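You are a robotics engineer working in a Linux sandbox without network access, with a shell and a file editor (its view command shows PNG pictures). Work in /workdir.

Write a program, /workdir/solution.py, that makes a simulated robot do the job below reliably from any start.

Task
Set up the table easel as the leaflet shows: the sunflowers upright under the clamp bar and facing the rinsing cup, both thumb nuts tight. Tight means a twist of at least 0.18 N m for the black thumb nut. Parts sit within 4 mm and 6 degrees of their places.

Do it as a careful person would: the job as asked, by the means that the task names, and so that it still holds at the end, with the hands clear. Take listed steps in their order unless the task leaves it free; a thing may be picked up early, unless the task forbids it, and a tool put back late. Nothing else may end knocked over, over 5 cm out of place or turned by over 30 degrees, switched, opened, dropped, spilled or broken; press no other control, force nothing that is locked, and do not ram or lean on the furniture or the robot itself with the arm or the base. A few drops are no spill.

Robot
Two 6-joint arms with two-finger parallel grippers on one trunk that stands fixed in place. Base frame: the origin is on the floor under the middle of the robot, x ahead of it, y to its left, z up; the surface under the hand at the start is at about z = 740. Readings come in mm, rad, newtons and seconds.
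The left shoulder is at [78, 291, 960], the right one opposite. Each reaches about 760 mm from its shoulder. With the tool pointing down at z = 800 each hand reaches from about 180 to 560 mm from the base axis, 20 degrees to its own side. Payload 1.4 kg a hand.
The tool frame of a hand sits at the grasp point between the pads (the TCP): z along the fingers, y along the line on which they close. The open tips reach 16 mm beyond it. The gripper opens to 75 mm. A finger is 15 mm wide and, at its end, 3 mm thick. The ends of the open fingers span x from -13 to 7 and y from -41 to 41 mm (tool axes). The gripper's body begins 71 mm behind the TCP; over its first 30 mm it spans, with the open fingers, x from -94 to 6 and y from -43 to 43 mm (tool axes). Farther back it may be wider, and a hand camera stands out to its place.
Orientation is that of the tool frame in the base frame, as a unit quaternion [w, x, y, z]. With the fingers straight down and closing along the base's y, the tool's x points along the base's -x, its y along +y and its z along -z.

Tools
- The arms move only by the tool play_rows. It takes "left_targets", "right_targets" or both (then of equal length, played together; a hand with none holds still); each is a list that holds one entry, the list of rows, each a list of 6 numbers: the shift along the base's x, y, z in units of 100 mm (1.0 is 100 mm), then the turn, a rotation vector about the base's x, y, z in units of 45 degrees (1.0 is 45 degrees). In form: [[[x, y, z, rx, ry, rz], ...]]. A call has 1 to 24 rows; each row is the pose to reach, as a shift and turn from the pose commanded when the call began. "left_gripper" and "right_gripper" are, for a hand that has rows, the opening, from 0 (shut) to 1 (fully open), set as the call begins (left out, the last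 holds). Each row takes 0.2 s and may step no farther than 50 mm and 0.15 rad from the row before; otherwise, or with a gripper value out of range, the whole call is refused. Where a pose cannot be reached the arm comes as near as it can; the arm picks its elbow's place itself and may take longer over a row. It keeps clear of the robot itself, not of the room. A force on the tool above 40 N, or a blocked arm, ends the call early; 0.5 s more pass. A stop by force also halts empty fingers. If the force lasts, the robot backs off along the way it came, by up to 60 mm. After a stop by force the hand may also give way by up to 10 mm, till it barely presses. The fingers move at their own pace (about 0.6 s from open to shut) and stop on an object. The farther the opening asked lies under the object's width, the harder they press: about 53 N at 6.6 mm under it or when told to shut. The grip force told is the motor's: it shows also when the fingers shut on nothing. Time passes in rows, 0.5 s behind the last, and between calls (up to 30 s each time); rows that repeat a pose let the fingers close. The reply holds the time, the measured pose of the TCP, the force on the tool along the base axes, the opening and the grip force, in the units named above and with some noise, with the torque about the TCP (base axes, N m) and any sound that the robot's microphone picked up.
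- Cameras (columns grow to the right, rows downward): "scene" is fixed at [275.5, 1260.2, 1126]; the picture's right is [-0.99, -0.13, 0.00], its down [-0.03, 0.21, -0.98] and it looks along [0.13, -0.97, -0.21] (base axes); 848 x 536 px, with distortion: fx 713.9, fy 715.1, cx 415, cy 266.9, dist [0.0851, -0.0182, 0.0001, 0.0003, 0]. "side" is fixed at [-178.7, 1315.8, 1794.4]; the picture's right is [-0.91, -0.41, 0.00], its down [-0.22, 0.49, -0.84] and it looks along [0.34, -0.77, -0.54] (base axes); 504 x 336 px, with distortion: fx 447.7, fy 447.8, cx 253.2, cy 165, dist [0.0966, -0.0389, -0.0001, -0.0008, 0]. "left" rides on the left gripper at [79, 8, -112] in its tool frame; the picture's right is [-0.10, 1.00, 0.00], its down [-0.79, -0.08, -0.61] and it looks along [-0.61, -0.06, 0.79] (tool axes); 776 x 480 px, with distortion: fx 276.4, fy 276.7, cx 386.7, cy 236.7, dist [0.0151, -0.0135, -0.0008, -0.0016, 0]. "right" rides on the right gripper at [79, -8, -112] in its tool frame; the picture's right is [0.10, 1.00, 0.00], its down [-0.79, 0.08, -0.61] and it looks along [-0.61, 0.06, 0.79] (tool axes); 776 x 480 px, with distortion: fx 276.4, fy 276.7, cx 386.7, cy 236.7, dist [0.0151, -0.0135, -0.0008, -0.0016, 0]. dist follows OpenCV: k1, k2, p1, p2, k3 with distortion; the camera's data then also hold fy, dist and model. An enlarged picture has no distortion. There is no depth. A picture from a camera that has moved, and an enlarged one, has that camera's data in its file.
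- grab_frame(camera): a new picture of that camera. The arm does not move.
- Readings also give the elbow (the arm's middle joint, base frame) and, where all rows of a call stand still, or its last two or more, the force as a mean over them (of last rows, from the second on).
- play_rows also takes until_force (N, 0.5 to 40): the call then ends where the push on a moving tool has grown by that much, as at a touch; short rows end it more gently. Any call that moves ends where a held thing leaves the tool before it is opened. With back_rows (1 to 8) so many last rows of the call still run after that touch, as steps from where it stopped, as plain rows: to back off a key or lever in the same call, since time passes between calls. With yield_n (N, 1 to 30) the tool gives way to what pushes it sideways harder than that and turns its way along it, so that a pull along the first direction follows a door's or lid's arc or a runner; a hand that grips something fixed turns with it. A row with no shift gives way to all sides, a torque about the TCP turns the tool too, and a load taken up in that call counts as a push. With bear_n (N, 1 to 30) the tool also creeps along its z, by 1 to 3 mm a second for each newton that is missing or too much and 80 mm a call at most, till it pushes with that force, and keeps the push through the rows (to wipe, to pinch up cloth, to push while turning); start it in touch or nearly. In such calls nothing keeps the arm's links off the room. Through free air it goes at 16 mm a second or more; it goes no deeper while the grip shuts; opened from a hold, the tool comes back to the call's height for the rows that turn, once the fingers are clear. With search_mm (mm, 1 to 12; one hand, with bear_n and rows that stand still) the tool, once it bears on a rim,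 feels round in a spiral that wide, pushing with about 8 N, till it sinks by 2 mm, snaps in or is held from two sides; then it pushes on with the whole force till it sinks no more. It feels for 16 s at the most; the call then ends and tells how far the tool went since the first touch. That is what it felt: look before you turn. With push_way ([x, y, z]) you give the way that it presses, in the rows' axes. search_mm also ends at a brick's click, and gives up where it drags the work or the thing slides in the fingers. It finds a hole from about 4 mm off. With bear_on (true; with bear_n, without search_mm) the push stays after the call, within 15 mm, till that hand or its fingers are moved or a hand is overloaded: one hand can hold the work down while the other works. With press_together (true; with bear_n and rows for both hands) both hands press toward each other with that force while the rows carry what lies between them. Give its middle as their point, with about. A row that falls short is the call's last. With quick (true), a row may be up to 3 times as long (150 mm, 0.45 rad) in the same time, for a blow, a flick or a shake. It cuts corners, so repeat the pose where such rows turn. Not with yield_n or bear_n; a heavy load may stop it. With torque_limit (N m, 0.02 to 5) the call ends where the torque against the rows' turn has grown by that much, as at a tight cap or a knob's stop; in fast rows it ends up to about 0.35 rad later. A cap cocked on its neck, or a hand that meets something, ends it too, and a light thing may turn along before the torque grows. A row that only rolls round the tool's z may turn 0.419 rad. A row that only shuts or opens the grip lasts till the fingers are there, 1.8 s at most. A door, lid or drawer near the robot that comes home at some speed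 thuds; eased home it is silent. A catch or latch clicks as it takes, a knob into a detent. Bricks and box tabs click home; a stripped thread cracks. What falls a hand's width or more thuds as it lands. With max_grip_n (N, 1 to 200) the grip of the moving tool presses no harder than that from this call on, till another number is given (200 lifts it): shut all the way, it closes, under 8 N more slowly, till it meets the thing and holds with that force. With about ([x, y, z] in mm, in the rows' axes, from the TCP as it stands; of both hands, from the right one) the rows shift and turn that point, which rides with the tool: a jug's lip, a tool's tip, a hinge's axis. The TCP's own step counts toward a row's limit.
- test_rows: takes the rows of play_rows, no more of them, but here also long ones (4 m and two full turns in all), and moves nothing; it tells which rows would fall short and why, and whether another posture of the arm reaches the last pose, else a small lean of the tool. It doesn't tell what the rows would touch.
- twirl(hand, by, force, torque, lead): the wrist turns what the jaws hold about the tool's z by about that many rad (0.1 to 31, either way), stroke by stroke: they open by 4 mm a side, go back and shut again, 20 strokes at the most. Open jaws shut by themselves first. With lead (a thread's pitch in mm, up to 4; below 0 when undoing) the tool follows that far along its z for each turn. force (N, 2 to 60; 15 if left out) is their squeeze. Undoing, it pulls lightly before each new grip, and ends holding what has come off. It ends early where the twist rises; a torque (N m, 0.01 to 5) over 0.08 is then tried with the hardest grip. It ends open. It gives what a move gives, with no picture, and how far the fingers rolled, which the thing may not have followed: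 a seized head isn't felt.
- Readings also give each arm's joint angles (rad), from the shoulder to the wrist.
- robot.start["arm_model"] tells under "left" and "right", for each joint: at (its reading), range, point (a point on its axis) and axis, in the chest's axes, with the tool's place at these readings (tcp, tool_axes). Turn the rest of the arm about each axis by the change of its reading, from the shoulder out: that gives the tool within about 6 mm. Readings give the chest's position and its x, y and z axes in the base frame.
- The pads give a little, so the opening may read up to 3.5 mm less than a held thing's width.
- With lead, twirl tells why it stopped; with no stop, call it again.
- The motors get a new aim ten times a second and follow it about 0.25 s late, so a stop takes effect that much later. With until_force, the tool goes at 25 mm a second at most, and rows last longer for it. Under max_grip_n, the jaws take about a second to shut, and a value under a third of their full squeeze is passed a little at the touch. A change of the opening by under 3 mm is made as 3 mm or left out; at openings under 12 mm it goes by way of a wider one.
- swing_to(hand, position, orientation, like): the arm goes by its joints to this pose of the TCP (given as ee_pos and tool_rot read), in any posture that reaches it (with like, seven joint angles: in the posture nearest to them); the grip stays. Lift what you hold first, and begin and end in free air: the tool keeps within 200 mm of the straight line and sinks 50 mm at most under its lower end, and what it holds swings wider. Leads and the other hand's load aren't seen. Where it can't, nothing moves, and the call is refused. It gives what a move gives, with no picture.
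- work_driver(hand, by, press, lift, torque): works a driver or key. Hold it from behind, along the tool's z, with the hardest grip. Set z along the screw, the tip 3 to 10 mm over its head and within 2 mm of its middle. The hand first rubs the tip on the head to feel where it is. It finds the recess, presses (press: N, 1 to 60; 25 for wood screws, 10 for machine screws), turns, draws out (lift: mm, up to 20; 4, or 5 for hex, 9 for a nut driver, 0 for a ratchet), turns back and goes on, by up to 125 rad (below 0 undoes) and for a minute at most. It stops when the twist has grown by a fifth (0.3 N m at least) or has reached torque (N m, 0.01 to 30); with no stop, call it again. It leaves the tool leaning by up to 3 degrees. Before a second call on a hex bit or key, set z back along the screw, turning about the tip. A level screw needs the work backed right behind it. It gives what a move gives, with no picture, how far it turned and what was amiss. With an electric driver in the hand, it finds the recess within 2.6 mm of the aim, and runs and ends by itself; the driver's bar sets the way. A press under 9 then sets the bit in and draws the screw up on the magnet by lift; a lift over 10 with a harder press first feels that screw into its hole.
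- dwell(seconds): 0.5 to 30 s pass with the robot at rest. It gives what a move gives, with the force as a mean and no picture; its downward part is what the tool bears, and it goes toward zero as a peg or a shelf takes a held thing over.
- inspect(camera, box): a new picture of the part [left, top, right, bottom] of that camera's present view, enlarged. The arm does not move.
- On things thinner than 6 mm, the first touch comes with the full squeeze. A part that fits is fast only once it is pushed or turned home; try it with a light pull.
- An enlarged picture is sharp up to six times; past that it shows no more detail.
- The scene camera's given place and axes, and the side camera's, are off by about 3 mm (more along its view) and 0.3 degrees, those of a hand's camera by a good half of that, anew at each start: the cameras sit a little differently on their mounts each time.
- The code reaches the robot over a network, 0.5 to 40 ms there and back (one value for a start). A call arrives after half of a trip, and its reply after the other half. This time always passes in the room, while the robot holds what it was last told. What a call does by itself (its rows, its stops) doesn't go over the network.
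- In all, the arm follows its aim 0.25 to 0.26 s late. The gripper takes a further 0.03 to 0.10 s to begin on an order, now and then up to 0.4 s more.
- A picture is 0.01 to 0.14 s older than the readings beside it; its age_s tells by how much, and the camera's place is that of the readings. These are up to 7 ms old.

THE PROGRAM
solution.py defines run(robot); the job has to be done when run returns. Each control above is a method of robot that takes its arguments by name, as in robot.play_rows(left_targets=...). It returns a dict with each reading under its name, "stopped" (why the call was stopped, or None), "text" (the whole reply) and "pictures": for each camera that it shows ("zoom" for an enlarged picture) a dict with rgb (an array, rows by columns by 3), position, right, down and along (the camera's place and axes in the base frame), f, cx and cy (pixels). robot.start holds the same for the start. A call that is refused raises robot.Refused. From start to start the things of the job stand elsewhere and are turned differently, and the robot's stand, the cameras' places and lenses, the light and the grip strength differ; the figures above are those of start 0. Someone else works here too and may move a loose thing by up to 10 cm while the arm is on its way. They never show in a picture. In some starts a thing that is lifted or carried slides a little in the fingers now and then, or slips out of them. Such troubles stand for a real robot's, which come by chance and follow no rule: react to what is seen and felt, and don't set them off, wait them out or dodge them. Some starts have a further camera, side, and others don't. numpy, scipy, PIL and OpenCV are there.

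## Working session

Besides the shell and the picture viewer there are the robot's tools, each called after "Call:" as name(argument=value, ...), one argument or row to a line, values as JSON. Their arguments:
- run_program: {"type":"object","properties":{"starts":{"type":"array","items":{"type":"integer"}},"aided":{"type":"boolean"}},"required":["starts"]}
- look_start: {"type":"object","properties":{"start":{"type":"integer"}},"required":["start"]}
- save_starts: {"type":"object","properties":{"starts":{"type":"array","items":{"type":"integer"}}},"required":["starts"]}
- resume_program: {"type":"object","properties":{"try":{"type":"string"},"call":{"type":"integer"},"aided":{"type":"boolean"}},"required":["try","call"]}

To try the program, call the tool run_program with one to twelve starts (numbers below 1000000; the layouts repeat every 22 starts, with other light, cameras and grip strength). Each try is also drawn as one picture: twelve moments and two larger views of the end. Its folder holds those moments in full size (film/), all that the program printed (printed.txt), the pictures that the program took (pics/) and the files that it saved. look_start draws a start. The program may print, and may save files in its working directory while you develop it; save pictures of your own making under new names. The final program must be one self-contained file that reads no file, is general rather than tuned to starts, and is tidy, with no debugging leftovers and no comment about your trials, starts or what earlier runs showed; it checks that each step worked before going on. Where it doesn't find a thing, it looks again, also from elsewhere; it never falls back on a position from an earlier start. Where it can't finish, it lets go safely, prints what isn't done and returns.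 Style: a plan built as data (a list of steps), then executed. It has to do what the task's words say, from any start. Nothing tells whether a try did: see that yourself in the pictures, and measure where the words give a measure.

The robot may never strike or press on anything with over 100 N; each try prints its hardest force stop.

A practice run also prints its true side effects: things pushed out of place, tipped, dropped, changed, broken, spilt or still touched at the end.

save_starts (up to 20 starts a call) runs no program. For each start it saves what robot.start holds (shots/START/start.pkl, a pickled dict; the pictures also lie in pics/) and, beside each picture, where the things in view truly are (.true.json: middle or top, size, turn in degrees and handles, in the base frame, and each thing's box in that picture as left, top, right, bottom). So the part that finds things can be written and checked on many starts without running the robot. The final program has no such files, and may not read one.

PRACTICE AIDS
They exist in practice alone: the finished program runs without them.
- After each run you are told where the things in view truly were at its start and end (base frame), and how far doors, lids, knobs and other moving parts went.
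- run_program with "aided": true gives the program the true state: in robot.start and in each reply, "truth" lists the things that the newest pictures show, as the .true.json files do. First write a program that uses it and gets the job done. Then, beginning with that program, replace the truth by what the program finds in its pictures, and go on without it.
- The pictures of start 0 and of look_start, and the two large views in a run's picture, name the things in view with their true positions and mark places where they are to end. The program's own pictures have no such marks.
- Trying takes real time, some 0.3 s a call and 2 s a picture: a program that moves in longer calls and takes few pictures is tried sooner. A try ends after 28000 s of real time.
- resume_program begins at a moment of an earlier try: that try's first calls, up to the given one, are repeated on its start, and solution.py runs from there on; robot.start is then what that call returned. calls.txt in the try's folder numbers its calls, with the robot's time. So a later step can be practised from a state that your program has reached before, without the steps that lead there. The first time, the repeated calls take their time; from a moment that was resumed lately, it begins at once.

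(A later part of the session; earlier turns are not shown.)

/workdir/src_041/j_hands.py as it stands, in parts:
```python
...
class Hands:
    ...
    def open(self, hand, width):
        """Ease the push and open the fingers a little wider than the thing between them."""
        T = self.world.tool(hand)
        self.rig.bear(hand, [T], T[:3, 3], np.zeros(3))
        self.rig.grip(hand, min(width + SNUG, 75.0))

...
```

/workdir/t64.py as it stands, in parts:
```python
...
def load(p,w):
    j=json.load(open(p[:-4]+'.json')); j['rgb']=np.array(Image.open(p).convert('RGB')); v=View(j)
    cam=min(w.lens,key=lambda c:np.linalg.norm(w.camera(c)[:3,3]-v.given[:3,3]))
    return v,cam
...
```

View /workdir/runs/043_start85/film.png

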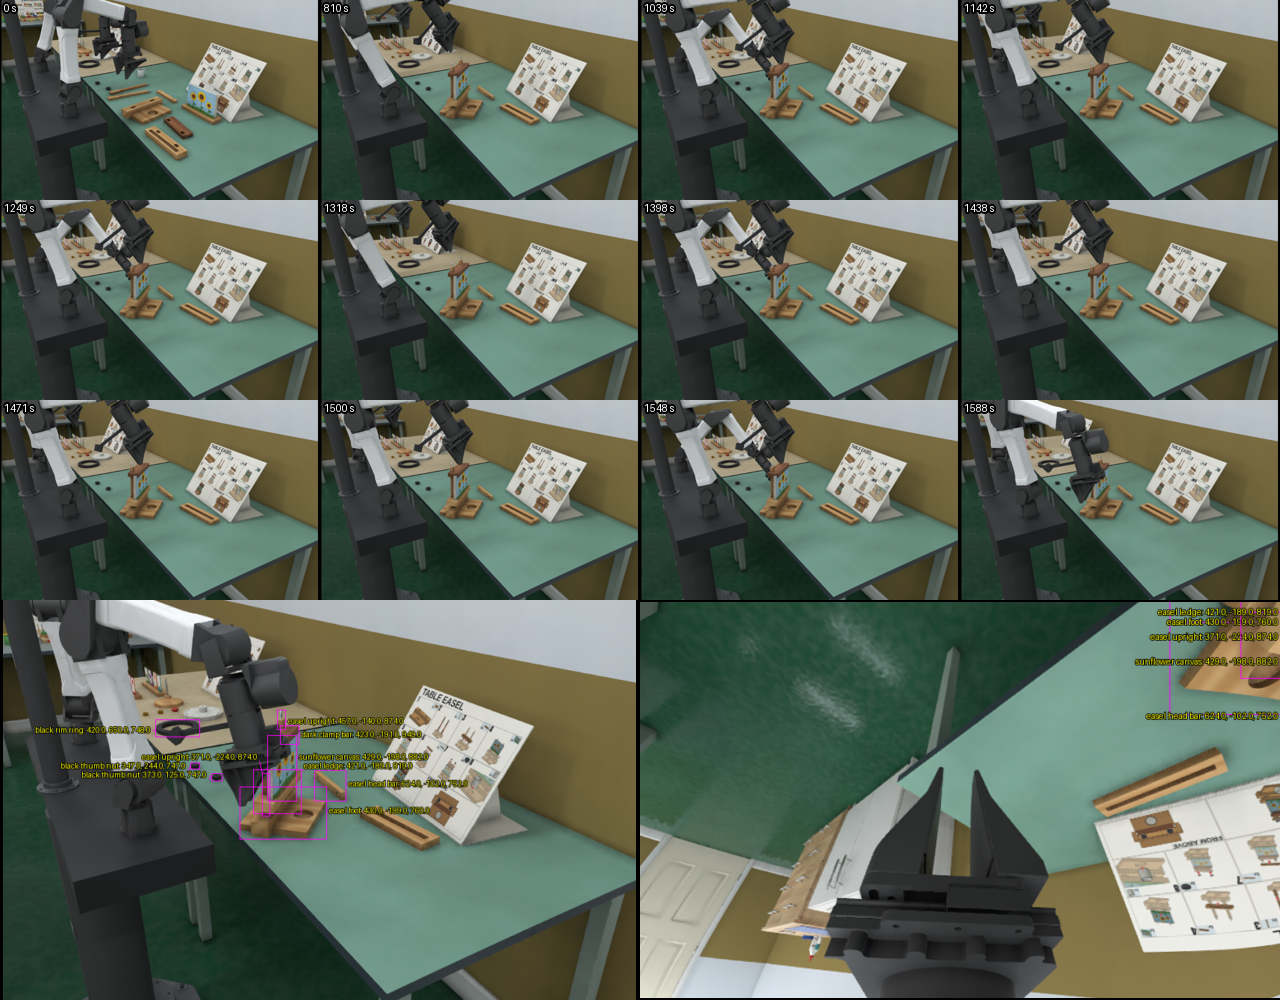

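```bash
cd /workdir; sed -n '85,103p;470,625p' runs/043_start85/log.txt | cut -c1-250
```

```text
[36 52s 242r] SITE ([ 404. -177.  740.] 44) -> ([ 404. -177.  740.] 44) score -19.3 evals 7 ledge:-2.9 canvas:-2.8 clamp:-0.9 head:-8.9 nut1:-0.8 nut2:-0.6 cup:-2.4
   EARLY head Haul -> -5.0
[36 52s 244r] haul <right from [608. -70. 766.] to [662. -25. 766.] z [ 0.7  0.3 -0.7] end ([632. -90. 740.] 68)>
     see 39 right foot:1.00 post1:0.94 post2:0.91 head:0.99 leaflet:0.80 cup:1.00
     see 40 scene foot:0.99 post1:1.00 post2:1.00 block:1.00 head:0.99 leaflet:0.82 canvas:0.95
     settle 1.74 
[46 71s 255r] lose head
     see 51 left foot:0.84 post1:0.94 post2:0.97 block:0.95 clamp:0.91 leaflet:0.75 canvas:0.92 cup:0.92
     see 51 right post1:0.93 post2:0.89 leaflet:0.97 cup:0.74
     see 51 scene foot:0.94 post1:0.85 post2:0.83 ledge:0.98 block:0.94 clamp:0.92 leaflet:0.99 canvas:0.75 cup:0.77 nut1:0.74 nut2:0.67
     see 51 side foot:0.83 post1:0.58 post2:0.37 ledge:0.96 block:0.62 clamp:0.69 leaflet:0.92 canvas:0.96 cup:0.76 nut2:0.62
   ADOPT head [ 649. -100.  747.] x [ 0.13  0.99 -0.  ] up [-0.  0.  1.] TRUTH 
     see 52 left head:0.66
     see 52 right head:0.99
     see 52 scene head:0.83
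     see 52 side head:0.61
   scanned: foot[422,-196,760]44 leaflet[829,-326,872]-96 canvas[643,-390,811]-83 block[642,-390,749]-83 ledge[358,-520,753]-85 post1[476,64,747]-87 post2[438,-19,747]-95 clamp[470,-447,749]87 head[650,-100,747]82 cup[639,236,765]-1 nut1[363,128,747]
[52 72s 280r] SITE ([ 404. -178.  740.] 44) -> ([ 404. -178.  740.] 44) score -15.2 evals 7 ledge:-2.9 canvas:-2.8 clamp:-0.9 head:-4.8 nut1:-0.8 nut2:-0.6 cup:-2.4
## saved step02 at call 52
## saved step08 at call 375
===== [375 404s 673r] put the head bar on the studs
[375 404s 674r] haul <right from [ 653. -151.  764.] to [ 622. -176.  764.] z [ 0.5  0.3 -0.8] end ([ 632. -127.  740.] 70)>
[375 404s 674r] park left
     see 380 right head:0.98 leaflet:0.93 cup:0.85
     see 381 scene foot:0.98 ledge:0.98 block:1.00 head:0.99 leaflet:0.92 canvas:1.00
     settle 1.70 
   TRAIL 385 right [-0.6  1.2  2.2  5.3 -1.   0.4] lead [-0.   0.1 -0.1  0.  -0.1 -0.1] q [ 8. 56. 78.  8. 17. 15.]
[386 420s 685r] lose head
     see 391 left cup:0.82
     see 391 right foot:0.95 ledge:1.00 block:0.96 leaflet:0.07 cup:0.72
     see 391 scene foot:0.84 post1:0.81 post2:0.79 ledge:0.62 block:0.95 clamp:0.83 leaflet:0.99 canvas:0.84 nut1:0.66 nut2:0.65
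     see 391 side foot:0.53 post1:0.66 post2:0.27 ledge:0.79 block:0.57 clamp:0.76 leaflet:0.94 canvas:0.92 cup:0.75 nut1:0.69 nut2:0.72
   ADOPT head [ 635. -113.  747.] x [0.17 0.98 0.  ] up [-0. -0.  1.] TRUTH 
     see 392 left 
     see 392 right head:0.98
     see 392 scene head:0.90
     see 392 side head:0.44
   scanned: foot[423,-196,760]45 leaflet[829,-325,872]-96 canvas[422,-194,882]45 block[632,-389,749]-83 ledge[414,-186,819]45 post1[364,-221,873]45 post2[449,-136,873]45 clamp[416,-187,949]45 head[635,-113,747]80 cup[638,236,765]-3 nut1[363,128,747]-
[392 421s 693r] haul <left from [653. -40. 759.] to [693. -40. 759.] z [ 0.7 -0.1 -0.7] end ([ 655. -106.  740.] 60)>
[392 421s 693r] park right
     see 395 left head:0.99 leaflet:1.00
     see 396 scene foot:0.99 ledge:0.97 block:1.00 head:0.99 leaflet:0.92 canvas:1.00
     settle 0.95 
   TRAIL 400 left [-0.1  3.4  1.8  5.5 -0.7 -0.9] lead [ 0.1  0.2  0.3  0.1 -0.1  0.1] q [-32.  72.  59.   2.  17. 101.]
   TRAIL 401 left [ 0.5  3.1 -0.2  4.8  0.3 -0.9] lead [ 0.1  0.2  0.3  0.1 -0.1  0.1] q [-30.  87.  28.  18.  14. 100.]
[402 440s 704r] lose head
     see 407 left leaflet:1.00
     see 407 right foot:0.98 ledge:0.94 block:0.98 leaflet:0.03
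     see 407 scene foot:0.82 ledge:0.67 block:0.95 clamp:1.00 leaflet:0.99 canvas:0.85 nut1:0.73 nut2:0.62
     see 407 side foot:0.71 post1:0.63 post2:0.46 ledge:0.73 block:0.57 clamp:0.89 leaflet:0.91 canvas:0.82 cup:0.68 nut1:0.69 nut2:0.66
   ADOPT head [ 635. -112.  747.] x [ 0.1   0.99 -0.  ] up [0. 0. 1.] TRUTH 
     see 408 left head:0.99
     see 408 right 
     see 408 scene head:0.87
     see 408 side head:0.43
   scanned: foot[423,-196,760]45 leaflet[829,-325,872]-96 canvas[422,-194,882]45 block[632,-389,749]-83 ledge[414,-186,819]45 post1[364,-221,873]45 post2[449,-137,873]45 clamp[416,-187,949]45 head[635,-112,747]84 cup[637,236,765]-4 nut1[363,128,747]-
[408 441s 711r] haul <left from [629. -62. 754.] to [669. -62. 754.] z [ 0.5 -0.6 -0.7] end ([ 655. -105.  740.] 63)>
     see 412 left block:0.95 head:1.00 leaflet:0.34
     see 413 scene foot:0.99 ledge:0.98 block:1.00 head:0.99 leaflet:0.92 canvas:1.00
     settle 1.52 
   TRAIL 417 left [ 0.5  3.1 -0.   4.5 -0.1 -0.1] lead [ 0.  -0.1 -0.1 -0.2 -0.1  0. ] q [ -31.   83.   35.   14.  -14. -108.]
[418 457s 721r] lose head
     see 423 left block:0.85 leaflet:0.60
     see 423 right foot:0.98 ledge:0.91 block:0.99 leaflet:0.00
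     see 423 scene foot:0.83 post1:0.89 ledge:0.67 block:0.95 clamp:1.00 leaflet:0.99 canvas:0.91 nut1:0.71 nut2:0.65
     see 423 side foot:0.70 post1:0.63 post2:0.46 ledge:0.72 block:0.57 clamp:0.89 leaflet:0.91 canvas:0.82 cup:0.66 nut1:0.69 nut2:0.58
   ADOPT head [ 640. -110.  747.] x [ 0.09  1.   -0.  ] up [-0.  0.  1.] TRUTH 
     see 424 left head:0.72
     see 424 right 
     see 424 scene head:0.76
     see 424 side head:0.43
   scanned: foot[423,-196,760]45 leaflet[829,-325,872]-96 canvas[422,-194,882]45 block[632,-389,749]-83 ledge[414,-186,819]45 post1[363,-221,873]45 post2[449,-137,873]45 clamp[416,-187,949]45 head[640,-110,747]85 cup[637,236,765]-4 nut1[363,128,747]-
[424 458s 728r] haul <left from [653. -36. 759.] to [693. -36. 759.] z [ 0.7 -0.1 -0.7] end ([ 659. -104.  740.] 64)>
     see 427 left head:0.99 leaflet:0.87
     see 428 scene foot:0.99 ledge:0.98 block:1.00 head:0.99 leaflet:0.92 canvas:1.00
     settle 1.37 
[433 474s 739r] lose head
     see 438 left leaflet:0.94
     see 438 right foot:0.99 ledge:0.87 block:0.98 leaflet:0.01
     see 438 scene foot:0.82 ledge:0.64 block:0.95 clamp:1.00 leaflet:0.98 canvas:0.85 nut1:0.71 nut2:0.65
     see 438 side foot:0.73 post1:0.63 post2:0.46 ledge:0.73 block:0.57 clamp:0.87 leaflet:0.91 canvas:0.82 cup:0.67 nut1:0.69 nut2:0.72
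   ADOPT head [ 637. -109.  747.] x [ 0.08  1.   -0.  ] up [-0.  0.  1.] TRUTH 
     see 439 left head:0.99
     see 439 right 
     see 439 scene head:0.78
     see 439 side head:0.44
   scanned: foot[423,-196,760]45 leaflet[829,-325,872]-96 canvas[422,-194,882]45 block[632,-389,749]-83 ledge[414,-186,819]45 post1[363,-221,873]45 post2[449,-137,873]45 clamp[416,-187,949]45 head[637,-109,747]86 cup[638,236,765]-5 nut1[363,128,747]-
[439 475s 745r] haul <left from [649. -35. 759.] to [687. -49. 759.] z [ 0.7 -0.1 -0.7] end ([ 653. -117.  740.] 63)>
     see 442 left head:1.00 leaflet:1.00
     see 443 scene foot:0.98 ledge:0.98 block:1.00 head:0.99 leaflet:0.96 canvas:1.00
     settle 1.03 
   TRAIL 446 left [ 0.   3.8  1.3  4.1 -0.4 -0.6] lead [-0.1 -0.  -0.3 -0.3  0.1  0.1] q [-32.  70.  62.   1.  17. 101.]
[448 485s 753r] lose head
     see 453 left leaflet:1.00
     see 453 right foot:0.99 ledge:0.83 block:0.98 leaflet:0.03
     see 453 scene foot:0.82 ledge:0.67 block:0.95 clamp:1.00 leaflet:0.98 canvas:0.85 nut1:0.66 nut2:0.65
     see 453 side foot:0.71 post1:0.63 post2:0.50 ledge:0.71 block:0.55 clamp:0.89 leaflet:0.93 canvas:0.82 cup:0.71 nut1:0.69 nut2:0.78
   ADOPT head [ 638. -110.  747.] x [0.04 1.   0.  ] up [-0.  0.  1.] TRUTH 
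     see 454 left head:0.97
     see 454 right 
     see 454 scene head:0.80
     see 454 side head:0.44
   scanned: foot[423,-196,760]45 leaflet[829,-325,872]-96 canvas[422,-194,882]45 block[632,-389,749]-83 ledge[414,-186,819]45 post1[363,-221,873]45 post2[449,-136,873]45 clamp[416,-187,949]45 head[638,-109,747]88 cup[637,236,765]-5 nut1[363,128,747]-
[454 486s 760r] haul <left from [648. -35. 759.] to [686. -49. 759.] z [ 0.7 -0.1 -0.7] end ([ 653. -118.  740.] 65)>
     see 457 left head:0.99 leaflet:0.89
     see 458 scene foot:0.97 ledge:0.98 block:1.00 head:0.99 leaflet:0.92 canvas:1.00
     settle 1.08 
   TRAIL 461 left [-0.3  3.8  1.2  4.4 -0.7 -0.7] lead [-0.1 -0.  -0.5  0.3 -0.1  0.1] q [-32.  70.  62.   1.  17. 101.]
[463 496s 767r] lose head
put the head bar on the studs: found no way to take the head to its place
[464 497s 768r] recover 0
     see 468 left leaflet:0.93
     see 468 right foot:0.99 ledge:0.96 block:0.99 leaflet:0.00
     see 468 scene foot:0.83 ledge:0.67 block:0.95 clamp:1.00 leaflet:0.97 canvas:0.82 nut1:0.70 nut2:0.62
     see 468 side foot:0.70 post1:0.59 post2:0.46 ledge:0.68 block:0.57 clamp:0.86 leaflet:0.92 canvas:0.82 cup:0.65 nut1:0.69 nut2:0.91
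   ADOPT head [ 634. -112.  747.] x [-0.01  1.   -0.  ] up [-0.  0.  1.] TRUTH 
     see 469 left head:1.00
     see 469 right 
     see 469 scene head:0.83
     see 469 side head:0.54
   scanned: foot[423,-196,760]45 leaflet[828,-325,872]-96 canvas[422,-194,882]45 block[632,-389,749]-83 ledge[414,-186,819]45 post1[363,-221,873]45 post2[449,-136,873]45 clamp[416,-187,949]45 head[634,-112,747]90 cup[637,236,765]-5 nut1[363,128,747]-
[469 497s 776r] haul <left from [625. -66. 754.] to [571. -21. 754.] z [ 0.6 -0.4 -0.7] end ([603. -62. 740.] 113)>
     see 473 left block:1.00 head:0.97 leaflet:0.25
     see 474 scene foot:0.96 ledge:0.98 block:1.00 head:0.99 leaflet:0.96 canvas:1.00
     settle 1.18 
   TRAIL 478 left [ 0.2  3.6  1.3  4.5 -0.8  0.6] lead [-0.   0.1 -0.6  0.2 -0.1 -0.1] q [-38.  72.  58.   0.   6. -89.]
   TRAIL 479 left [ 0.6  0.6  1.6  5.1 -0.6  1. ] lead [-0.   0.1 -0.6  0.2 -0.1 -0.1] q [-38.  59.  90. -17.   6. -90.]
[480 515s 789r] lose head
     see 485 left foot:1.00 block:0.91 leaflet:0.44
     see 485 right foot:0.99 ledge:0.72 block:0.98 leaflet:0.18
     see 485 scene foot:0.82 ledge:0.69 block:0.95 clamp:1.00 leaflet:0.96 canvas:0.94 nut1:0.68 nut2:0.68
     see 485 side foot:0.71 post1:0.63 post2:0.44 ledge:0.70 block:0.57 clamp:0.91 leaflet:0.93 canvas:0.82 cup:0.79
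   scanned: foot[423,-196,760]45 leaflet[828,-325,872]-96 canvas[422,-194,883]45 block[632,-389,749]-83 ledge[414,-186,819]45 post1[363,-221,873]45 post2[449,-136,873]45 clamp[416,-187,949]45 head:? cup[637,237,765]-6 nut1[363,128,747]-2 nut2[337,248
     see 494 left foot:0.83 post1:1.00 post2:0.71 ledge:0.61 block:0.93 clamp:0.84 leaflet:0.80 canvas:0.57 cup:0.87
     see 494 right foot:0.99 post1:0.83 post2:0.69 ledge:0.54 block:0.97 clamp:0.79 leaflet:0.73 canvas:0.92 cup:0.83 nut1:0.86 nut2:0.84
     see 494 scene foot:0.84 post1:0.84 post2:0.71 ledge:0.63 block:0.95 clamp:0.85 leaflet:0.97 canvas:0.82 nut1:0.70 nut2:0.63
     see 494 side foot:0.71 post1:0.59 post2:0.44 ledge:0.72 block:0.57 clamp:0.82 leaflet:0.93 canvas:0.82 cup:0.81 nut1:0.69 nut2:0.72
   scanned: foot[423,-195,760]45 leaflet[828,-325,872]-96 canvas[422,-194,883]45 block[632,-389,749]-83 ledge[414,-186,819]45 post1[363,-221,873]45 post2[449,-136,873]45 clamp[416,-187,949]45 head:? cup[637,237,765]-6 nut1[363,129,747]-3 nut2[337,248
     see 503 left leaflet:1.00 cup:0.92
     see 503 right foot:0.99 post1:0.89 post2:0.60 ledge:0.79 block:0.97 clamp:0.88 leaflet:0.94 canvas:0.93 cup:0.90
     see 503 scene foot:0.85 post1:0.84 ledge:0.70 block:0.95 clamp:0.83 leaflet:0.97 canvas:0.84 nut1:0.74 nut2:0.63
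     see 503 side foot:0.70 post1:0.67 post2:0.44 ledge:0.73 block:0.59 clamp:0.86 leaflet:0.94 canvas:0.82 cup:0.80 nut1:0.69 nut2:0.72
   ADOPT head [ 619. -107.  752.] x [ 0.  1. -0.] up [-1.  0. -0.] TRUTH 
     see 504 left head:0.89
     see 504 right head:0.78
     see 504 scene head:0.77
     see 504 side head:0.45
   scanned: foot[423,-195,760]45 leaflet[828,-325,872]-96 canvas[422,-194,883]45 block[632,-389,749]-83 ledge[414,-186,819]45 post1[363,-221,873]45 post2[449,-136,873]45 clamp[416,-187,949]45 head[619,-108,752]90 cup[637,237,765]-8 nut1[363,128,747]-
[504 529s 819r] haul <left from [610. -62. 764.] to [526.   9. 764.] z [ 0.6 -0.4 -0.7] end ([571. -25. 752.] 121)>
     see 506 left block:1.00 head:0.93 leaflet:0.37
     see 507 scene foot:0.98 ledge:0.98 block:1.00 clamp:0.80 head:0.98 leaflet:0.81 canvas:1.00
     settle 0.99 
   TRAIL 510 left [ 0.1  3.6  1.3  4.4 -1.1  0.7] lead [-0.1  0.3 -0.1 -0.4  0.1 -0.2] q [-39.  67.  67.  -3.   7. -89.]
[512 544s 830r] lose head
     see 517 left foot:1.00 block:0.80 clamp:0.75 leaflet:0.45
     see 517 right foot:1.00 post1:0.81 post2:0.64 ledge:0.78 block:0.97 clamp:0.88 leaflet:0.95 canvas:0.94 cup:0.73
     see 517 scene foot:0.83 post1:0.84 ledge:0.70 block:0.95 clamp:0.88 leaflet:0.94 canvas:0.80 nut1:0.74 nut2:0.67
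     see 517 side foot:0.70 post1:0.62 post2:0.52 ledge:0.74 block:0.57 clamp:0.89 leaflet:0.93 canvas:0.80 cup:0.78
   scanned: foot[423,-195,760]44 leaflet[829,-326,872]-96 canvas[422,-194,883]44 block[632,-389,749]-83 ledge[414,-186,819]44 post1[364,-221,874]45 post2[450,-136,873]45 clamp[416,-187,949]45 head:? cup[638,236,765]-8 nut1[364,129,747]-3 nut2[338,248
     see 526 left foot:0.84 post1:1.00 post2:0.76 ledge:0.62 block:0.91 clamp:0.86 leaflet:0.80 canvas:0.49 cup:0.91
     see 526 right foot:1.00 post1:0.86 post2:0.70 ledge:0.53 block:0.99 clamp:0.81 leaflet:0.72 canvas:0.90 cup:0.84 nut1:0.88 nut2:0.85
     see 526 scene foot:0.85 post1:0.84 post2:0.74 ledge:0.69 block:0.95 clamp:0.85 leaflet:0.96 canvas:0.80 nut1:0.70 nut2:0.67
     see 526 side foot:0.69 post1:0.59 post2:0.54 ledge:0.73 block:0.58 clamp:0.88 leaflet:0.93 canvas:0.82 cup:0.78 nut1:0.69 nut2:0.72
   scanned: foot[423,-195,760]44 leaflet[829,-326,872]-96 canvas[422,-194,883]44 block[632,-389,749]-83 ledge[414,-186,819]44 post1[364,-221,874]45 post2[450,-136,873]45 clamp[416,-187,949]45 head:? cup[638,236,765]-9 nut1[364,129,747]-2 nut2[338,248
     see 535 left leaflet:1.00 cup:0.90
     see 535 right foot:0.99 post1:0.84 post2:0.65 ledge:0.82 block:0.96 clamp:0.86 leaflet:0.97 canvas:0.97 cup:0.89
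     see 535 scene foot:0.82 post1:0.86 ledge:0.64 block:0.95 clamp:0.84 leaflet:0.95 canvas:0.80 nut1:0.70 nut2:0.63
     see 535 side foot:0.74 post1:0.66 post2:0.46 ledge:0.74 block:0.59 clamp:0.89 leaflet:0.93 canvas:0.82 cup:0.83 nut1:0.69 nut2:0.72
   ADOPT head [ 619. -107.  752.] x [ 0.  1. -0.] up [-1.  0. -0.] TRUTH 
     see 536 left head:0.91
     see 536 right head:0.80
     see 536 scene head:0.79
     see 536 side head:0.39
   scanned: foot[423,-195,760]44 leaflet[829,-326,872]-96 canvas[422,-194,883]44 block[633,-389,749]-83 ledge[414,-186,819]44 post1[364,-221,874]45 post2[450,-136,873]45 clamp[416,-187,949]45 head[619,-108,752]90 cup[638,236,765]-10 nut1[364,129,747]
[536 557s 861r] haul <left from [611. -62. 764.] to [527.   9. 764.] z [ 0.6 -0.4 -0.7] end ([572. -25. 752.] 121)>
```

```bash
cd /workdir; for d in runs/0[2-4]*; do f=$d/log.txt; [ -f $f ] && n=$(grep -c "] haul <" $f) && [ $n -gt 0 ] && echo "$d $n $(grep "EARLY" $f | tr -s ' ' | tr '\n' ';' | cut -c1-120)"; done; cat t51.py; cat exp/log.py | head -120
```

```text
runs/024_start27 2 
runs/025_start30 1 
runs/030_start107 2 
runs/030_start111 10 
runs/034_start59 1 
runs/041_start63 2 
runs/041_start71 1 
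runs/043_start85 44  EARLY head Haul -> -5.0;
import sys,re,glob,os
# call number -> picture file, by order of picture-taking calls
run=sys.argv[1]; a,b=int(sys.argv[2]),int(sys.argv[3])
calls=[l.split() for l in open(f'runs/{run}/calls.txt')]
pc=[int(c[0]) for c in calls if c[-1] in('grab_frame','inspect')]
pics=sorted(glob.glob(f'runs/{run}/pics/*.png'),key=lambda f:int(os.path.basename(f).split('_')[0]))
pics=[p for p in pics if not os.path.basename(p).startswith('000')]
print(len(pc),len(pics),file=sys.stderr)
print(' '.join(p for c,p in zip(pc,pics) if a<=c<=b))
import functools
_T0 = time.time()
def _desc(a):
    if isinstance(a, Part): return a.name
    if isinstance(a, Hold): return f"<{a.hand} pad {apply(a.tool, PAD).round()} z {a.tool[:3, 2].round(1)} tilt {a.tilt / DEG:.0f} s {a.score:.1f}>"
    if isinstance(a, Haul): return f'<{a.hand} from {apply(a.tools[0], FINGERTIPS[0]).round()} to {apply(a.tools[-1], FINGERTIPS[0]).round()} z {a.tools[0][:3, 2].round(1)} end {_desc(a.end)}>'
    if isinstance(a, np.ndarray): return f'({a[:3, 3].round()} {yaw_of(a) / DEG:.0f})' if a.shape == (4, 4) else f'arr{a.shape}'
    if isinstance(a, (list, tuple)): return '[' + ' '.join(map(_desc, a)) + ']'
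    return f'{a:.2f}' if isinstance(a, float) else str(a)
RIG = [None]
def stamp():
    r = RIG[0]; return f"[{r.robot.n} {r.reply['time']:.0f}s {time.time() - _T0:.0f}r]"
def traced(cls, name, after=None, before=True):
    f = getattr(cls, name)
    @functools.wraps(f)
    def g(self, *a, **k):
        if before: print(stamp(), name, ' '.join(map(_desc, a)), flush=True)
        r = f(self, *a, **k)
        if after: after(self, r, *a, **k)
        return r
    setattr(cls, name, g)
HANDS = [None]
def state(hand):
    H = HANDS[0]; p = H.world.held(hand); r = H.rig.reply
    if not p or p.name not in SEATS: return ''
    try: h = H.height(p)
    except TypeError: return ''
    D = inv(H.seat(p, h)) @ H.world.place(p)
    return f"h {h:.1f} d {D[:2, 3]} r {rotvec(D[:3, :3]) / DEG} F {np.array(r[hand + '_contact_force'])} M {np.array(r[hand + '_ft_torque'])}"
def inhand(hand):
    H = HANDS[0]; p = H.world.held(hand); D = pose(-PAD) @ p.local @ H.grips[hand].tool @ pose(PAD)
    return f"inhand {D[:3, 3]} {rotvec(D[:3, :3]) / DEG} foot {H.world.place(H.foot)[:2, 3]} {yaw_of(H.world.place(H.foot)) / DEG:.1f}"
for _n in ('lose', 'trace', 'lift_out', 'grasp', 'put_down', 'haul', 'move_foot', 'bring', 'align', 'sink', 'release', 'park', 'station'): traced(Hands, _n)
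traced(Hands, 'shut', lambda s, r, p, h, *a: print('   shut', s.world.opening[h.hand], s.rig.reply[h.hand + '_grasp_force']), False)
traced(Hands, 'review', lambda s, r, h, *a, **k: print('  ', inhand(h), state(h)[:45]), False)
traced(Hands, 'inspect', lambda s, r, p, c: print('   SEATED', p.name, np.array(s.misfit(p, 0.0)), rel(s.world, p, s.foot)), False)
traced(Rig, "bear", lambda s, r, h, poses, point, force, **k: s.world.held(h) and print(f"     bear {len(poses)} {-force[2]:.0f}N", state(h)), False)
traced(Rig, 'settle', lambda s, r, h, *a: print(f'     settle {r:.2f}', state(h)), False)
_reconsider = Eyes.reconsider
def _reconsider_logged(self, parts, verdicts, before):
    if all(v.clear for v in verdicts): return verdicts
    n = RIG[0].robot.n; keep, KEEP[0] = KEEP[0], False; w = self.world; was = {p: w.place(p) for p in parts}
    if keep: pickle.dump(dict(world=world_dump(w), before=before, parts=[p.name for p in parts], views=[({**{a: b for a, b in v.__dict__.items() if a not in ('rgb', 'smooth')}, 'png': cv2.imencode('.png', v.rgb)[1]}, c) for v, c in self.views]), open(f'case{n:04d}.pkl', 'wb'))
    r = _reconsider(self, parts, verdicts, before); KEEP[0] = keep
    print('     DOUBT', n, '; '.join(f"{p.name} {a.best:.2f}/{a.found:.0f} -> {b.best:.2f}/{b.found:.0f} {b.clear} moved {np.abs(apply(w.place(p), p.shape.corners) - apply(was[p], p.shape.corners)).max():.1f}" for p, a, b in zip(parts, verdicts, r) if not a.clear))
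    if keep and r is not verdicts:
        for k, (v, c) in enumerate(self.views): cv2.imwrite(f'o{n:04d}_{k}.jpg', overlay(w, v, c), [cv2.IMWRITE_JPEG_QUALITY, 85])
    return r
Eyes.reconsider = _reconsider_logged
def world_dump(w):
    return dict(world={a: b for a, b in w.__dict__.items() if a not in ('parts', 'lens')},
                lens={c: {a: b for a, b in v.__dict__.items() if a not in ('rgb', 'smooth')} for c, v in w.lens.items()},
                parts={c: {**{a: b for a, b in p.__dict__.items() if a not in ('shape', 'parent')}, 'parent': ('P', p.parent.name) if isinstance(p.parent, Part) else p.parent} for c, p in w.parts.items()})
KEEP = [True]
def _saw(w, r, view, camera, parts=None):
    n = RIG[0].robot.n
    print(f'     see {n} {camera}', ' '.join(f'{k}:{f.found:.2f}' for k, f in r.items()))
    if KEEP[0]: cv2.imwrite(f'o{n:04d}.jpg', overlay(w, view, camera), [cv2.IMWRITE_JPEG_QUALITY, 85])
traced(World, 'see', _saw, False)
traced(Rig, 'grip', lambda s, r, h, o, *a, **k: print(f"     grip {o:.0f} -> {s.world.opening[h]} {s.reply[h + '_grasp_force']}N t {s.reply['time']}"), False)
traced(Finder, 'scan', lambda s, r, *a: print('   scanned:', ' '.join(f"{p.name}{apply(s.world.place(p), p.shape.middle).round().astype(int).tolist()}{yaw_of(s.world.place(p)) / DEG:.0f}".replace(' ', '') if p.sure else p.name + ':?' for p in s.world.parts.values())), False)
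traced(Job, 'recover')
traced(Wrench, 'start'); traced(Wrench, 'tighten'); traced(Wrench, 'approach')
def _turned(s, r, hand, seat, tool, start, end, press, **k):
    D = inv(seat) @ s.world.tool(hand) @ inv(tool); rep = s.rig.reply; lever = s.world.tool(hand)[:3, 3] - seat[:3, 3]
    tw = rep[hand + '_ft_torque'][2] + np.cross(lever / 1000, rep[hand + '_contact_force'])[2]
    print(f"     TURN {end / DEG:.0f} got {-yaw_of(D) / DEG:.1f} d {D[:3, 3]} tilt {math.acos(min(D[2, 2], 1)) / DEG:.1f} F {np.array(rep[hand + '_contact_force'])} M {np.array(rep[hand + '_ft_torque'])} tw {tw:.2f} w {rep[hand + '_width']} {'SOUND ' + rep['text'][-80:] if 'sound' in rep['text'].lower() else ''}")
traced(Wrench, 'turn', _turned, False)
traced(Wrench, 'take', lambda s, r, p, hold, h, f: print(stamp(), f"TAKE h {h:.2f} seen {s.hands.height(p):.1f} w {s.world.opening[hold.hand]} foot {s.world.place(s.hands.foot)[:2, 3]} {yaw_of(s.world.place(s.hands.foot)) / DEG:.1f} q {(s.world.q[hold.hand] / DEG).round()}"), False)
def _sited(s, r, here, names, patience=12):
    if patience == 12:
        site = r[1][1][-1] if r[1] else here
        print(stamp(), f'SITE {_desc(here)} -> {_desc(site)} score {r[0]:.1f} evals {len(s.ratings)}', ' '.join(f'{n}:{s.ratings.get((site.tobytes(), n), 0):.1f}' for n in names))
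traced(Siting, 'best', _sited, False)
def succeeds(text, action, *arguments, tries=1):
    for _ in range(tries):
        try:
            action(*arguments); return True
        except Setback as trouble:
            print(f"{text}: {trouble}")
        except Exception as trouble:
            traceback.print_exc(file=sys.stdout); print(f"make BUG {text}: {trouble!r}")
    return False
def _played(s, r, hand, poses, *a, **k):
    if r: print('   STOPPED', r, '| aim', (inverse(hand, poses[-1]) / DEG).round(), 'is', (s.world.q[hand] / DEG).round(), 'raw', s.reply[hand + '_joint angles'], 'poses', len(poses), '|', s.reply.get('text', '')[:300].replace('\n', ' '))
    if r and KEEP[0]: pickle.dump((hand, np.array(poses), {a: b for a, b in s.reply.items() if a != 'pictures'}), open(f'stop{s.robot.n:04d}.pkl', 'wb'))
traced(Rig, 'play', _played, False)
traced(Siting, 'early_move', lambda s, r, *a: r and print(f'   EARLY {r.part.name} {type(r).__name__} -> {r.score:.1f}'), False)
```

```bash
cd /workdir; cat exp/light.py exp/dev.py exp/y2.py | head -150; python3 - <<'EOF'
import pickle
c=pickle.load(open('/workdir/runs/043_start85/calls.pkl','rb'))
print(type(c),len(c)); print(c[400])
EOF
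```

```text
KEEP[0] = False
CALLS = []
_spy_getattr = Spy.__getattr__
def _spy_logged(s, k):
    f = _spy_getattr(s, k)
    if not callable(f) or k == 'Refused': return f
    def call(**kw):
        r = f(**kw)
        d = RIG[0].drives if RIG[0] else {}
        CALLS.append((s.n, k, kw, {a: b for a, b in r.items() if a != 'pictures'}, {h: (v.aim.copy(), v.lead.copy()) for h, v in d.items()}))
        return r
    return call
Spy.__getattr__ = _spy_logged
def _trailed(s, r, hand, poses, *a, **k):
    trail = (inverse(hand, poses[-1]) - s.world.q[hand]) / DEG
    if np.abs(trail).max() > 4: print('   TRAIL', s.robot.n, hand, trail.round(1), 'lead', (s.drives[hand].lead[:, 0] / DEG).round(1), 'q', (s.world.q[hand] / DEG).round())
traced(Rig, 'play', _trailed, False)
_run_plain = run
def run(robot):
    try: _run_plain(robot)
    finally: pickle.dump(CALLS, open('calls.pkl', 'wb'))
def _truth(name):
    kind = dict(post='upright', ledge='ledge', clamp='clamp', head='head bar', nut='thumb nut', cup='cup', canvas='canvas').get(PARTS[name], name)
    return [(t['centre'], t.get('yaw'), t.get('tilt')) for t in RIG[0].robot.truth if kind in t['name']]
def _adopted(s, r, p, *a):
    T = s.world.place(p); print(f'   ADOPT {p.name} {apply(T, p.shape.middle).round()} x {T[:3, 0]} up {T[:3, 2]} TRUTH {_truth(p.name) if RIG[0].robot.truth else ""}')
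traced(Finder, 'adopt', _adopted, False)
import pickle, time
np.set_printoptions(precision=2, suppress=True, linewidth=170)
class Spy:
    def __init__(s, robot, n=0):
        s._r, s.start, s.n, s.truth, s.last = robot, robot.start, n, {}, None
    def __getattr__(s, k):
        f = getattr(s._r, k)
        if not callable(f) or k == 'Refused': return f
        def call(**kw):
            r = f(**kw); s.n += 1; s.last = r
            if r.get('truth'): s.truth = r['truth']
            if r.get('stopped'): print(f'  [{s.n}] {k} stopped:', r['stopped'])
            return r
        return call
def save_state(rig, name, extra=None):
    w = rig.world
    d = dict(x=w.x, P=w.P, q=w.q, play=w.play, mount=w.mount, opening=w.opening, n=rig.robot.n, extra=extra,
             lens={k: {a: b for a, b in v.__dict__.items() if a not in ('rgb', 'smooth')} for k, v in w.lens.items()},
             parts={k: {**{a: b for a, b in p.__dict__.items() if a not in ('shape', 'parent')}, 'parent': ('P', p.parent.name) if isinstance(p.parent, Part) else p.parent} for k, p in w.parts.items()},
             drives={h: dict(d.__dict__) for h, d in rig.drives.items()}, wextra={k: v for k, v in w.__dict__.items() if k in ('table',)})
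    pickle.dump(d, open(name + '.pkl', 'wb')); print(f'## saved {name} at call {rig.robot.n}')
def load_state(robot, path):
    d = pickle.load(open(path, 'rb'))
    w = World(pickle.load(open('/workdir/shots/0/start.pkl', 'rb')))
    for k in ('x', 'P', 'q', 'play', 'mount', 'opening'): setattr(w, k, d[k])
    w.__dict__.update(d.get('wextra', {}))
    w.lens = {}
    for k, v in d['lens'].items():
        w.lens[k] = View.__new__(View); w.lens[k].__dict__.update(v)
    for k, v in d['parts'].items():
        w.parts[k].__dict__.update(v)
        if isinstance(v['parent'], tuple): w.parts[k].parent = w.parts[v['parent'][1]]
    rig = Rig(Spy(robot, d['n']), w)
    for h, v in d['drives'].items(): rig.drives[h].__dict__.update(v)
    return rig, d['extra']
def shot(rig, cam, points, name, parts=None, learn=True):
    w = rig.world
    box = None if points is None else w.lens[cam].box(apply(inv(w.camera(cam)), np.array(points, float)))
    if points is not None and box is None: print('  not in view', cam, name); return
    v = rig.picture(cam, box); r = w.see(v, cam, parts) if learn else {}
    cv2.imwrite(f'o_{name}.png', overlay(w, v, cam)); cv2.imwrite(f'r_{name}.png', v.rgb[:, :, ::-1])
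    print('  shot', name, cam, {k: round(f.found, 2) for k, f in r.items()})
    return r
def cube(c, r): return np.array(c) + r * np.vstack([np.eye(3), -np.eye(3)])
def rel(w, a, b, point=(0, 0, 0)):
    T = inv(w.place(b)) @ w.place(a); s = np.sqrt(np.diag(w.spread(a, b, apply(w.place(a), point))))
    return f'{apply(T, point)} rot {rotvec(T[:3, :3]) / DEG} sd {s[:3]} {s[3:] / DEG}'
def feel(rig, h):
    r = rig.reply; return f"F {np.array(r[h + '_contact_force'])} M {np.array(r[h + '_ft_torque'])} w {r[h + '_width']} g {r[h + '_grasp_force']} t {r['time']}"
def goto(rig, h, T, **kw):
    w = rig.world; p = w.held(h); t = time.time()
    sp = Space(w, h, w.opening[h], [(p.shape, p.local)] if p else [])
    q = w.joints(h, T)
    assert slack(q) > 0, (h, q / DEG)
    way = sp.route(w.q[h], q)
    print(f'  route {h} {None if way is None else len(way)} {time.time() - t:.2f}s clear {sp.clearance(np.array([w.q[h], q]))}')
    assert way is not None
    return rig.follow(h, way[1:], **kw)
def aimcam(w, h, eye, target):
    best = None
    for a in np.arange(0, 2 * math.pi, 0.1):
        z = unit(np.array(target, float) - eye); x = unit(np.cross(z, EZ)); R = np.column_stack([x, np.cross(z, x), z]) @ rot(EZ * a) @ rot(-EX * 0.35)
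        T = pose(eye, R) @ inv(w.mount[h]); q = w.joints(h, T); s = min(slack(q), 0.3) - 0.02 * abs(wrap(a))
        if best is None or s > best[0]: best = (s, T)
    return best[1]
_load_state = load_state
def load_state(robot, path):
    rig, extra = _load_state(robot, path)
    if type(robot).__name__ == 'Mock': robot.adopt(rig)
    return rig, extra
def _spread(self, a, b, point):
    J = np.linalg.solve(carry(pose(point)), self.sensitivity(a) - self.sensitivity(b))
    return J @ self.P @ J.T
World.spread = _spread
import sys, traceback, os
RESUME = {}
HIDE_SIDE = False
UNTIL = open('/workdir/until.txt').read().strip() if os.path.exists('/workdir/until.txt') else None
def snapshot(job, name, k):
    parts = job.rig, job.eyes, job.finder
    robot, views, reply = job.rig.robot, job.eyes.views, job.rig.reply
    job.rig.robot, job.eyes.views = None, []
    job.rig.reply = {a: b for a, b in reply.items() if a not in ('pictures', 'truth')}
    w = job.world
    d = dict(k=k, n=robot.n, world={a: b for a, b in w.__dict__.items() if a not in ('parts', 'lens')},
             lens={c: {a: b for a, b in v.__dict__.items() if a not in ('rgb', 'smooth')} for c, v in w.lens.items()},
             parts={c: {**{a: b for a, b in p.__dict__.items() if a not in ('shape', 'parent')}, 'parent': ('P', p.parent.name) if isinstance(p.parent, Part) else p.parent} for c, p in w.parts.items()},
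             drives={h: dict(v.__dict__) for h, v in job.rig.drives.items()}, rim=job.planner.rim, patches=job.finder.patches,
             grips={h: tuple(v) for h, v in job.hands.grips.items()}, reply=job.rig.reply)
    pickle.dump(d, open(name + '.pkl', 'wb')); print(f'## saved {name} at call {robot.n}')
    job.rig.robot, job.eyes.views, job.rig.reply = robot, views, reply
def restore(robot, path):
    path, _, lost = path.partition('+')
    d = pickle.load(open(path, 'rb'))
    class First: start = pickle.load(open('/workdir/shots/0/start.pkl', 'rb'))
    job = Job(First); w = job.world; job.rig.robot = Spy(robot, d['n']); job.rig.reply = d['reply']
    w.__dict__.update(d['world']); w.lens = {}
    for c, v in d['lens'].items(): w.lens[c] = View.__new__(View); w.lens[c].__dict__.update(v)
    job.eyes.fixed = [c for c in ('scene', 'side') if c in w.lens]
    for c, v in d['parts'].items():
        w.parts[c].__dict__.update(v)
        if isinstance(v['parent'], tuple): w.parts[c].parent = w.parts[v['parent'][1]]
    for h, v in d['drives'].items(): job.rig.drives[h].__dict__.update(v)
    job.planner.rim, job.finder.patches, job.hands.grips = d['rim'], d['patches'], {h: Hold(*v) for h, v in d['grips'].items()}
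    if type(robot).__name__ == 'Mock': robot.adopt(job.rig)
    if lost:
        job.rig.read(robot.start); p = w.parts[lost]; p.last = np.array([520., -200, 1000])
        p.rest, p.local, p.parent, p.sure, p.dropped = p.local, None, None, False, True
        for h in SIDE: job.rig.drives[h].reset(w.q[h])
    return job, d['k']
_bring = Hands.bring
def _bring_and_save(self, hand):
    _bring(self, hand); snapshot(JOB[0], 'over_' + self.world.held(hand).name, JOB[1])
Hands.bring = _bring_and_save
JOB = [None, 0]
def run(robot):
    out = sys.stdout; sys.stdout = open('log.txt', 'w', buffering=1); last = 'done'
    path, UNTIL = None, None
    if 'arm_model' not in robot.start or robot.start['time'] > 0.5:
        path, _, UNTIL = min((l.split() for l in open('/workdir/resume.txt') if l.strip()), key=lambda l: abs(float(l[1]) - robot.start['time']))
    try:
        if not path and HIDE_SIDE and int(robot.start['pictures']['scene']['rgb'][::50, ::50].sum()) % 2 and type(robot).__name__ != 'Mock':
            robot.start['pictures'].pop('side', None)
<class 'list'> 1745
(401, 'play_rows', {'left_targets': [[[0.10930369339865025, 0.11097545801878674, 0.04138207305661467, 0.012592142511592819, -0.030428268238434777, 0.04318207310242046], [0.23383014525245926, 0.04707014044811295, 0.09285601013790369, -0.018707056728513458, -0.034333150993660584, 0.02573415025169664], [0.3359714344414999, 0.04307945078364412, 0.08660581570718819, -0.01971595427073198, -0.03355873252036534, 0.02584625475950307], [0.4392915978832013, 0.03856431376215483, 0.08055043268016789, -0.02071555734578894, -0.03284412118271045, 0.025953422209914017], [0.545580122717223, 0.03254146249089821, 0.07498823575741995, -0.021728744691760282, -0.03222743378371163, 0.026055824412242013]]]}, {'stopped': None, 'text':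 "time: 438.7\nleft_ee_pos: [678.9, -58.1, 761.2]\nleft_tool_rot: [0.271, -0.561, 0.719, -0.307]\nleft_contact_force: [-10.8, 4.3, 6.4]\nleft_ft_torque: [0.03, -0.06, 0.06]\nleft_width: 0.0\nleft_grasp_force: 45.6\nleft_joint angles: [0.524, 1.515, 0.0, 0.497, 0.314, 1.822, 1.74]\nleft_elbow: [305.9, 158.1, 975.0]\nright_ee_pos: [205.8, -499.8, 978.1]\nright_tool_rot: [0.116, 0.453, 0.882, -0.06]\nright_contact_force: [1.3, -2.0, 0.8]\nright_ft_torque: [-0.03, -0.07, 0.03]\nright_width: 19.9\nright_grasp_force: 0.1\nright_joint angles: [-0.939, -0.169, 0.0, 1.974, 1.075, 1.576, 0.009]\nright_elbow: [46.0, -280.0, 1219.8]\nleft joints allow a turn about the tool's z of: [0.175, -0.175]\nchest position: [0.0, -0.0, 960.1]\nchest axes: [[1.0, 0.0, 0.0001], [0.0, 1.0, 0.0], [-0.0001, 0.0, 1.0]]", 'time': 438.7, 'left_ee_pos': [678.9, -58.1, 761.2], 'left_tool_rot': [0.271, -0.561, 0.719, -0.307], 'left_contact_force': [-10.8, 4.3, 6.4], 'left_ft_torque': [0.03, -0.06, 0.06], 'left_width': 0.0, 'left_grasp_force': 45.6, 'left_joint angles': [0.524, 1.515, 0.0, 0.497, 0.314, 1.822, 1.74], 'left_elbow': [305.9, 158.1, 975.0], 'right_ee_pos': [205.8, -499.8, 978.1], 'right_tool_rot': [0.116, 0.453, 0.882, -0.06], 'right_contact_force': [1.3, -2.0, 0.8], 'right_ft_torque': [-0.03, -0.07, 0.03], 'right_width': 19.9, 'right_grasp_force': 0.1, 'right_joint angles': [-0.939, -0.169, 0.0, 1.974, 1.075, 1.576, 0.009], 'right_elbow': [46.0, -280.0, 1219.8], "left joints allow a turn about the tool's z of": [0.175, -0.175], 'chest position': [0.0, -0.0, 960.1], 'chest axes': [[1.0, 0.0, 0.0001], [0.0, 1.0, 0.0], [-0.0001, 0.0, 1.0]]}, {'left': (array([[-2.52486842e-01, -7.31047935e-01,  6.33892192e-01,
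         6.04292656e+02],
       [-9.61449117e-01,  2.63300130e-01, -7.93009221e-02,
        -4.23909283e+01],
       [-1.08931121e-01, -6.29477528e-01, -7.69345210e-01,
         7.02857103e+02],
       [ 0.00000000e+00,  0.00000000e+00,  0.00000000e+00,
         1.00000000e+00]]), array([[ 0.00158423,  0.00578513],
       [ 0.00359688,  0.01191604],
       [ 0.00558678,  0.00789125],
       [ 0.00248623,  0.01568591],
       [-0.00133001,  0.01140559],
       [ 0.00094934,  0.00857374]])), 'right': (array([[-5.55979409e-01,  8.19664464e-01,  1.37974865e-01,
         2.00726237e+02],
       [ 7.92578616e-01,  5.72802480e-01, -2.09084805e-01,
        -4.97210358e+02],
       [-2.50411730e-01, -6.89091934e-03, -9.68114911e-01,
         9.77973680e+02],
       [ 0.00000000e+00,  0.00000000e+00,  0.00000000e+00,
         1.00000000e+00]]), array([[-0.0035099 ,  0.0029377 ],
       [ 0.00246374,  0.01896383],
       [ 0.0042357 ,  0.00814997],
       [ 0.00080936,  0.0100628 ],
       [-0.00147349,  0.00693954],
       [-0.00058358,  0.00501059]]))})
```

```bash
cd /workdir; for d in 024_start27 025_start30 030_start107 030_start111 034_start59 041_start63 041_start71; do echo == $d; grep -A14 "] haul <" runs/$d/log.txt | grep "haul <\|ADOPT" | cut -c1-170; done
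```

```text
== 024_start27
[41 72s 412r] haul <left from [613. 170. 762.] to [606. 131. 762.] z [ 0.5 -0.1 -0.9] end ([375. 164. 747.] -98)>
[55 99s 472r] haul <left from [681. 136. 766.] to [688.  97. 766.] z [ 0.7 -0.2 -0.7] end ([460. 134. 747.] -99)>
== 025_start30
[160 266s 189r] haul <right from [ 597. -115.  787.] to [623.  33. 787.] z [ 0.7  0.2 -0.7] end ([579. -39. 740.] 72)>
== 030_start107
[426 434s 740r] haul <right from [608. -75. 766.] to [648. -75. 766.] z [ 0.5  0.5 -0.7] end ([ 620. -138.  740.] 70)>
[441 447s 757r] haul <right from [603. -75. 764.] to [643. -75. 764.] z [ 0.6  0.2 -0.8] end ([ 614. -136.  740.] 72)>
== 030_start111
[204 254s 501r] haul <right from [ 688. -409.  779.] to [ 754. -433.  779.] z [ 0.7  0.1 -0.7] end ([ 711. -372.  740.] -56)>
[256 370s 642r] haul <right from [ 654. -278.  777.] to [ 579. -148.  777.] z [ 0.4 -0.6 -0.7] end ([ 614. -204.  740.] -66)>
[273 389s 667r] haul <right from [ 601. -160.  774.] to [575. -12. 774.] z [ 0.5  0.1 -0.9] end ([587. -88. 740.] -79)>
[443 545s 875r] haul <right from [ 549. -296.  763.] to [ 569. -261.  763.] z [ 0.3  0.  -0.9] end ([ 532. -316.  740.] 80)>
[451 552s 886r] haul <right from [ 549. -249.  763.] to [ 589. -249.  763.] z [ 0.3  0.  -0.9] end ([ 540. -299.  740.] 67)>
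[475 565s 910r] haul <right from [ 548. -249.  763.] to [ 588. -249.  763.] z [ 0.3  0.  -0.9] end ([ 539. -299.  740.] 67)>
[483 570s 919r] haul <right from [ 549. -249.  763.] to [ 589. -249.  763.] z [ 0.3  0.  -0.9] end ([ 540. -299.  740.] 67)>
[491 574s 928r] haul <right from [ 545. -418.  761.] to [ 525. -453.  761.] z [ 0.2 -0.  -1. ] end ([ 531. -395.  740.] -100)>
[499 580s 941r] haul <right from [ 547. -249.  763.] to [ 587. -249.  763.] z [ 0.3  0.  -0.9] end ([ 539. -298.  740.] 67)>
[523 591s 963r] haul <right from [ 550. -248.  763.] to [ 590. -248.  763.] z [ 0.3  0.  -0.9] end ([ 541. -297.  740.] 67)>
== 034_start59
[58 65s 228r] haul <left from [327. -80. 754.] to [252.  50. 754.] z [ 0.2  0.  -1. ] end ([221.  72. 747.] -125)>
   ADOPT post1 [341.  28. 746.] x [-0.1  -1.    0.01] up [ 1.   -0.1   0.01] TRUTH 
== 041_start63
[366 412s 727r] haul <right from [611. -77. 766.] to [651. -77. 766.] z [ 0.5  0.5 -0.7] end ([ 623. -140.  740.] 70)>
   ADOPT head [ 633. -136.  747.] x [ 0.16  0.99 -0.  ] up [-0.  0.  1.] TRUTH 
[382 426s 749r] haul <right from [648. -65. 766.] to [688. -65. 766.] z [ 0.6  0.5 -0.7] end ([ 654. -129.  740.] 60)>
   ADOPT head [ 657. -128.  747.] x [0.33 0.94 0.  ] up [-0. -0.  1.] TRUTH 
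== 041_start71
[119 146s 405r] haul <right from [ 335. -267.  768.] to [ 304. -242.  768.] z [ 0.1  0.1 -1. ] end ([ 288. -318.  740.] 98)>
   ADOPT ledge [ 310. -331.  753.] x [-0.06  1.   -0.  ] up [0. 0. 1.] TRUTH 
```

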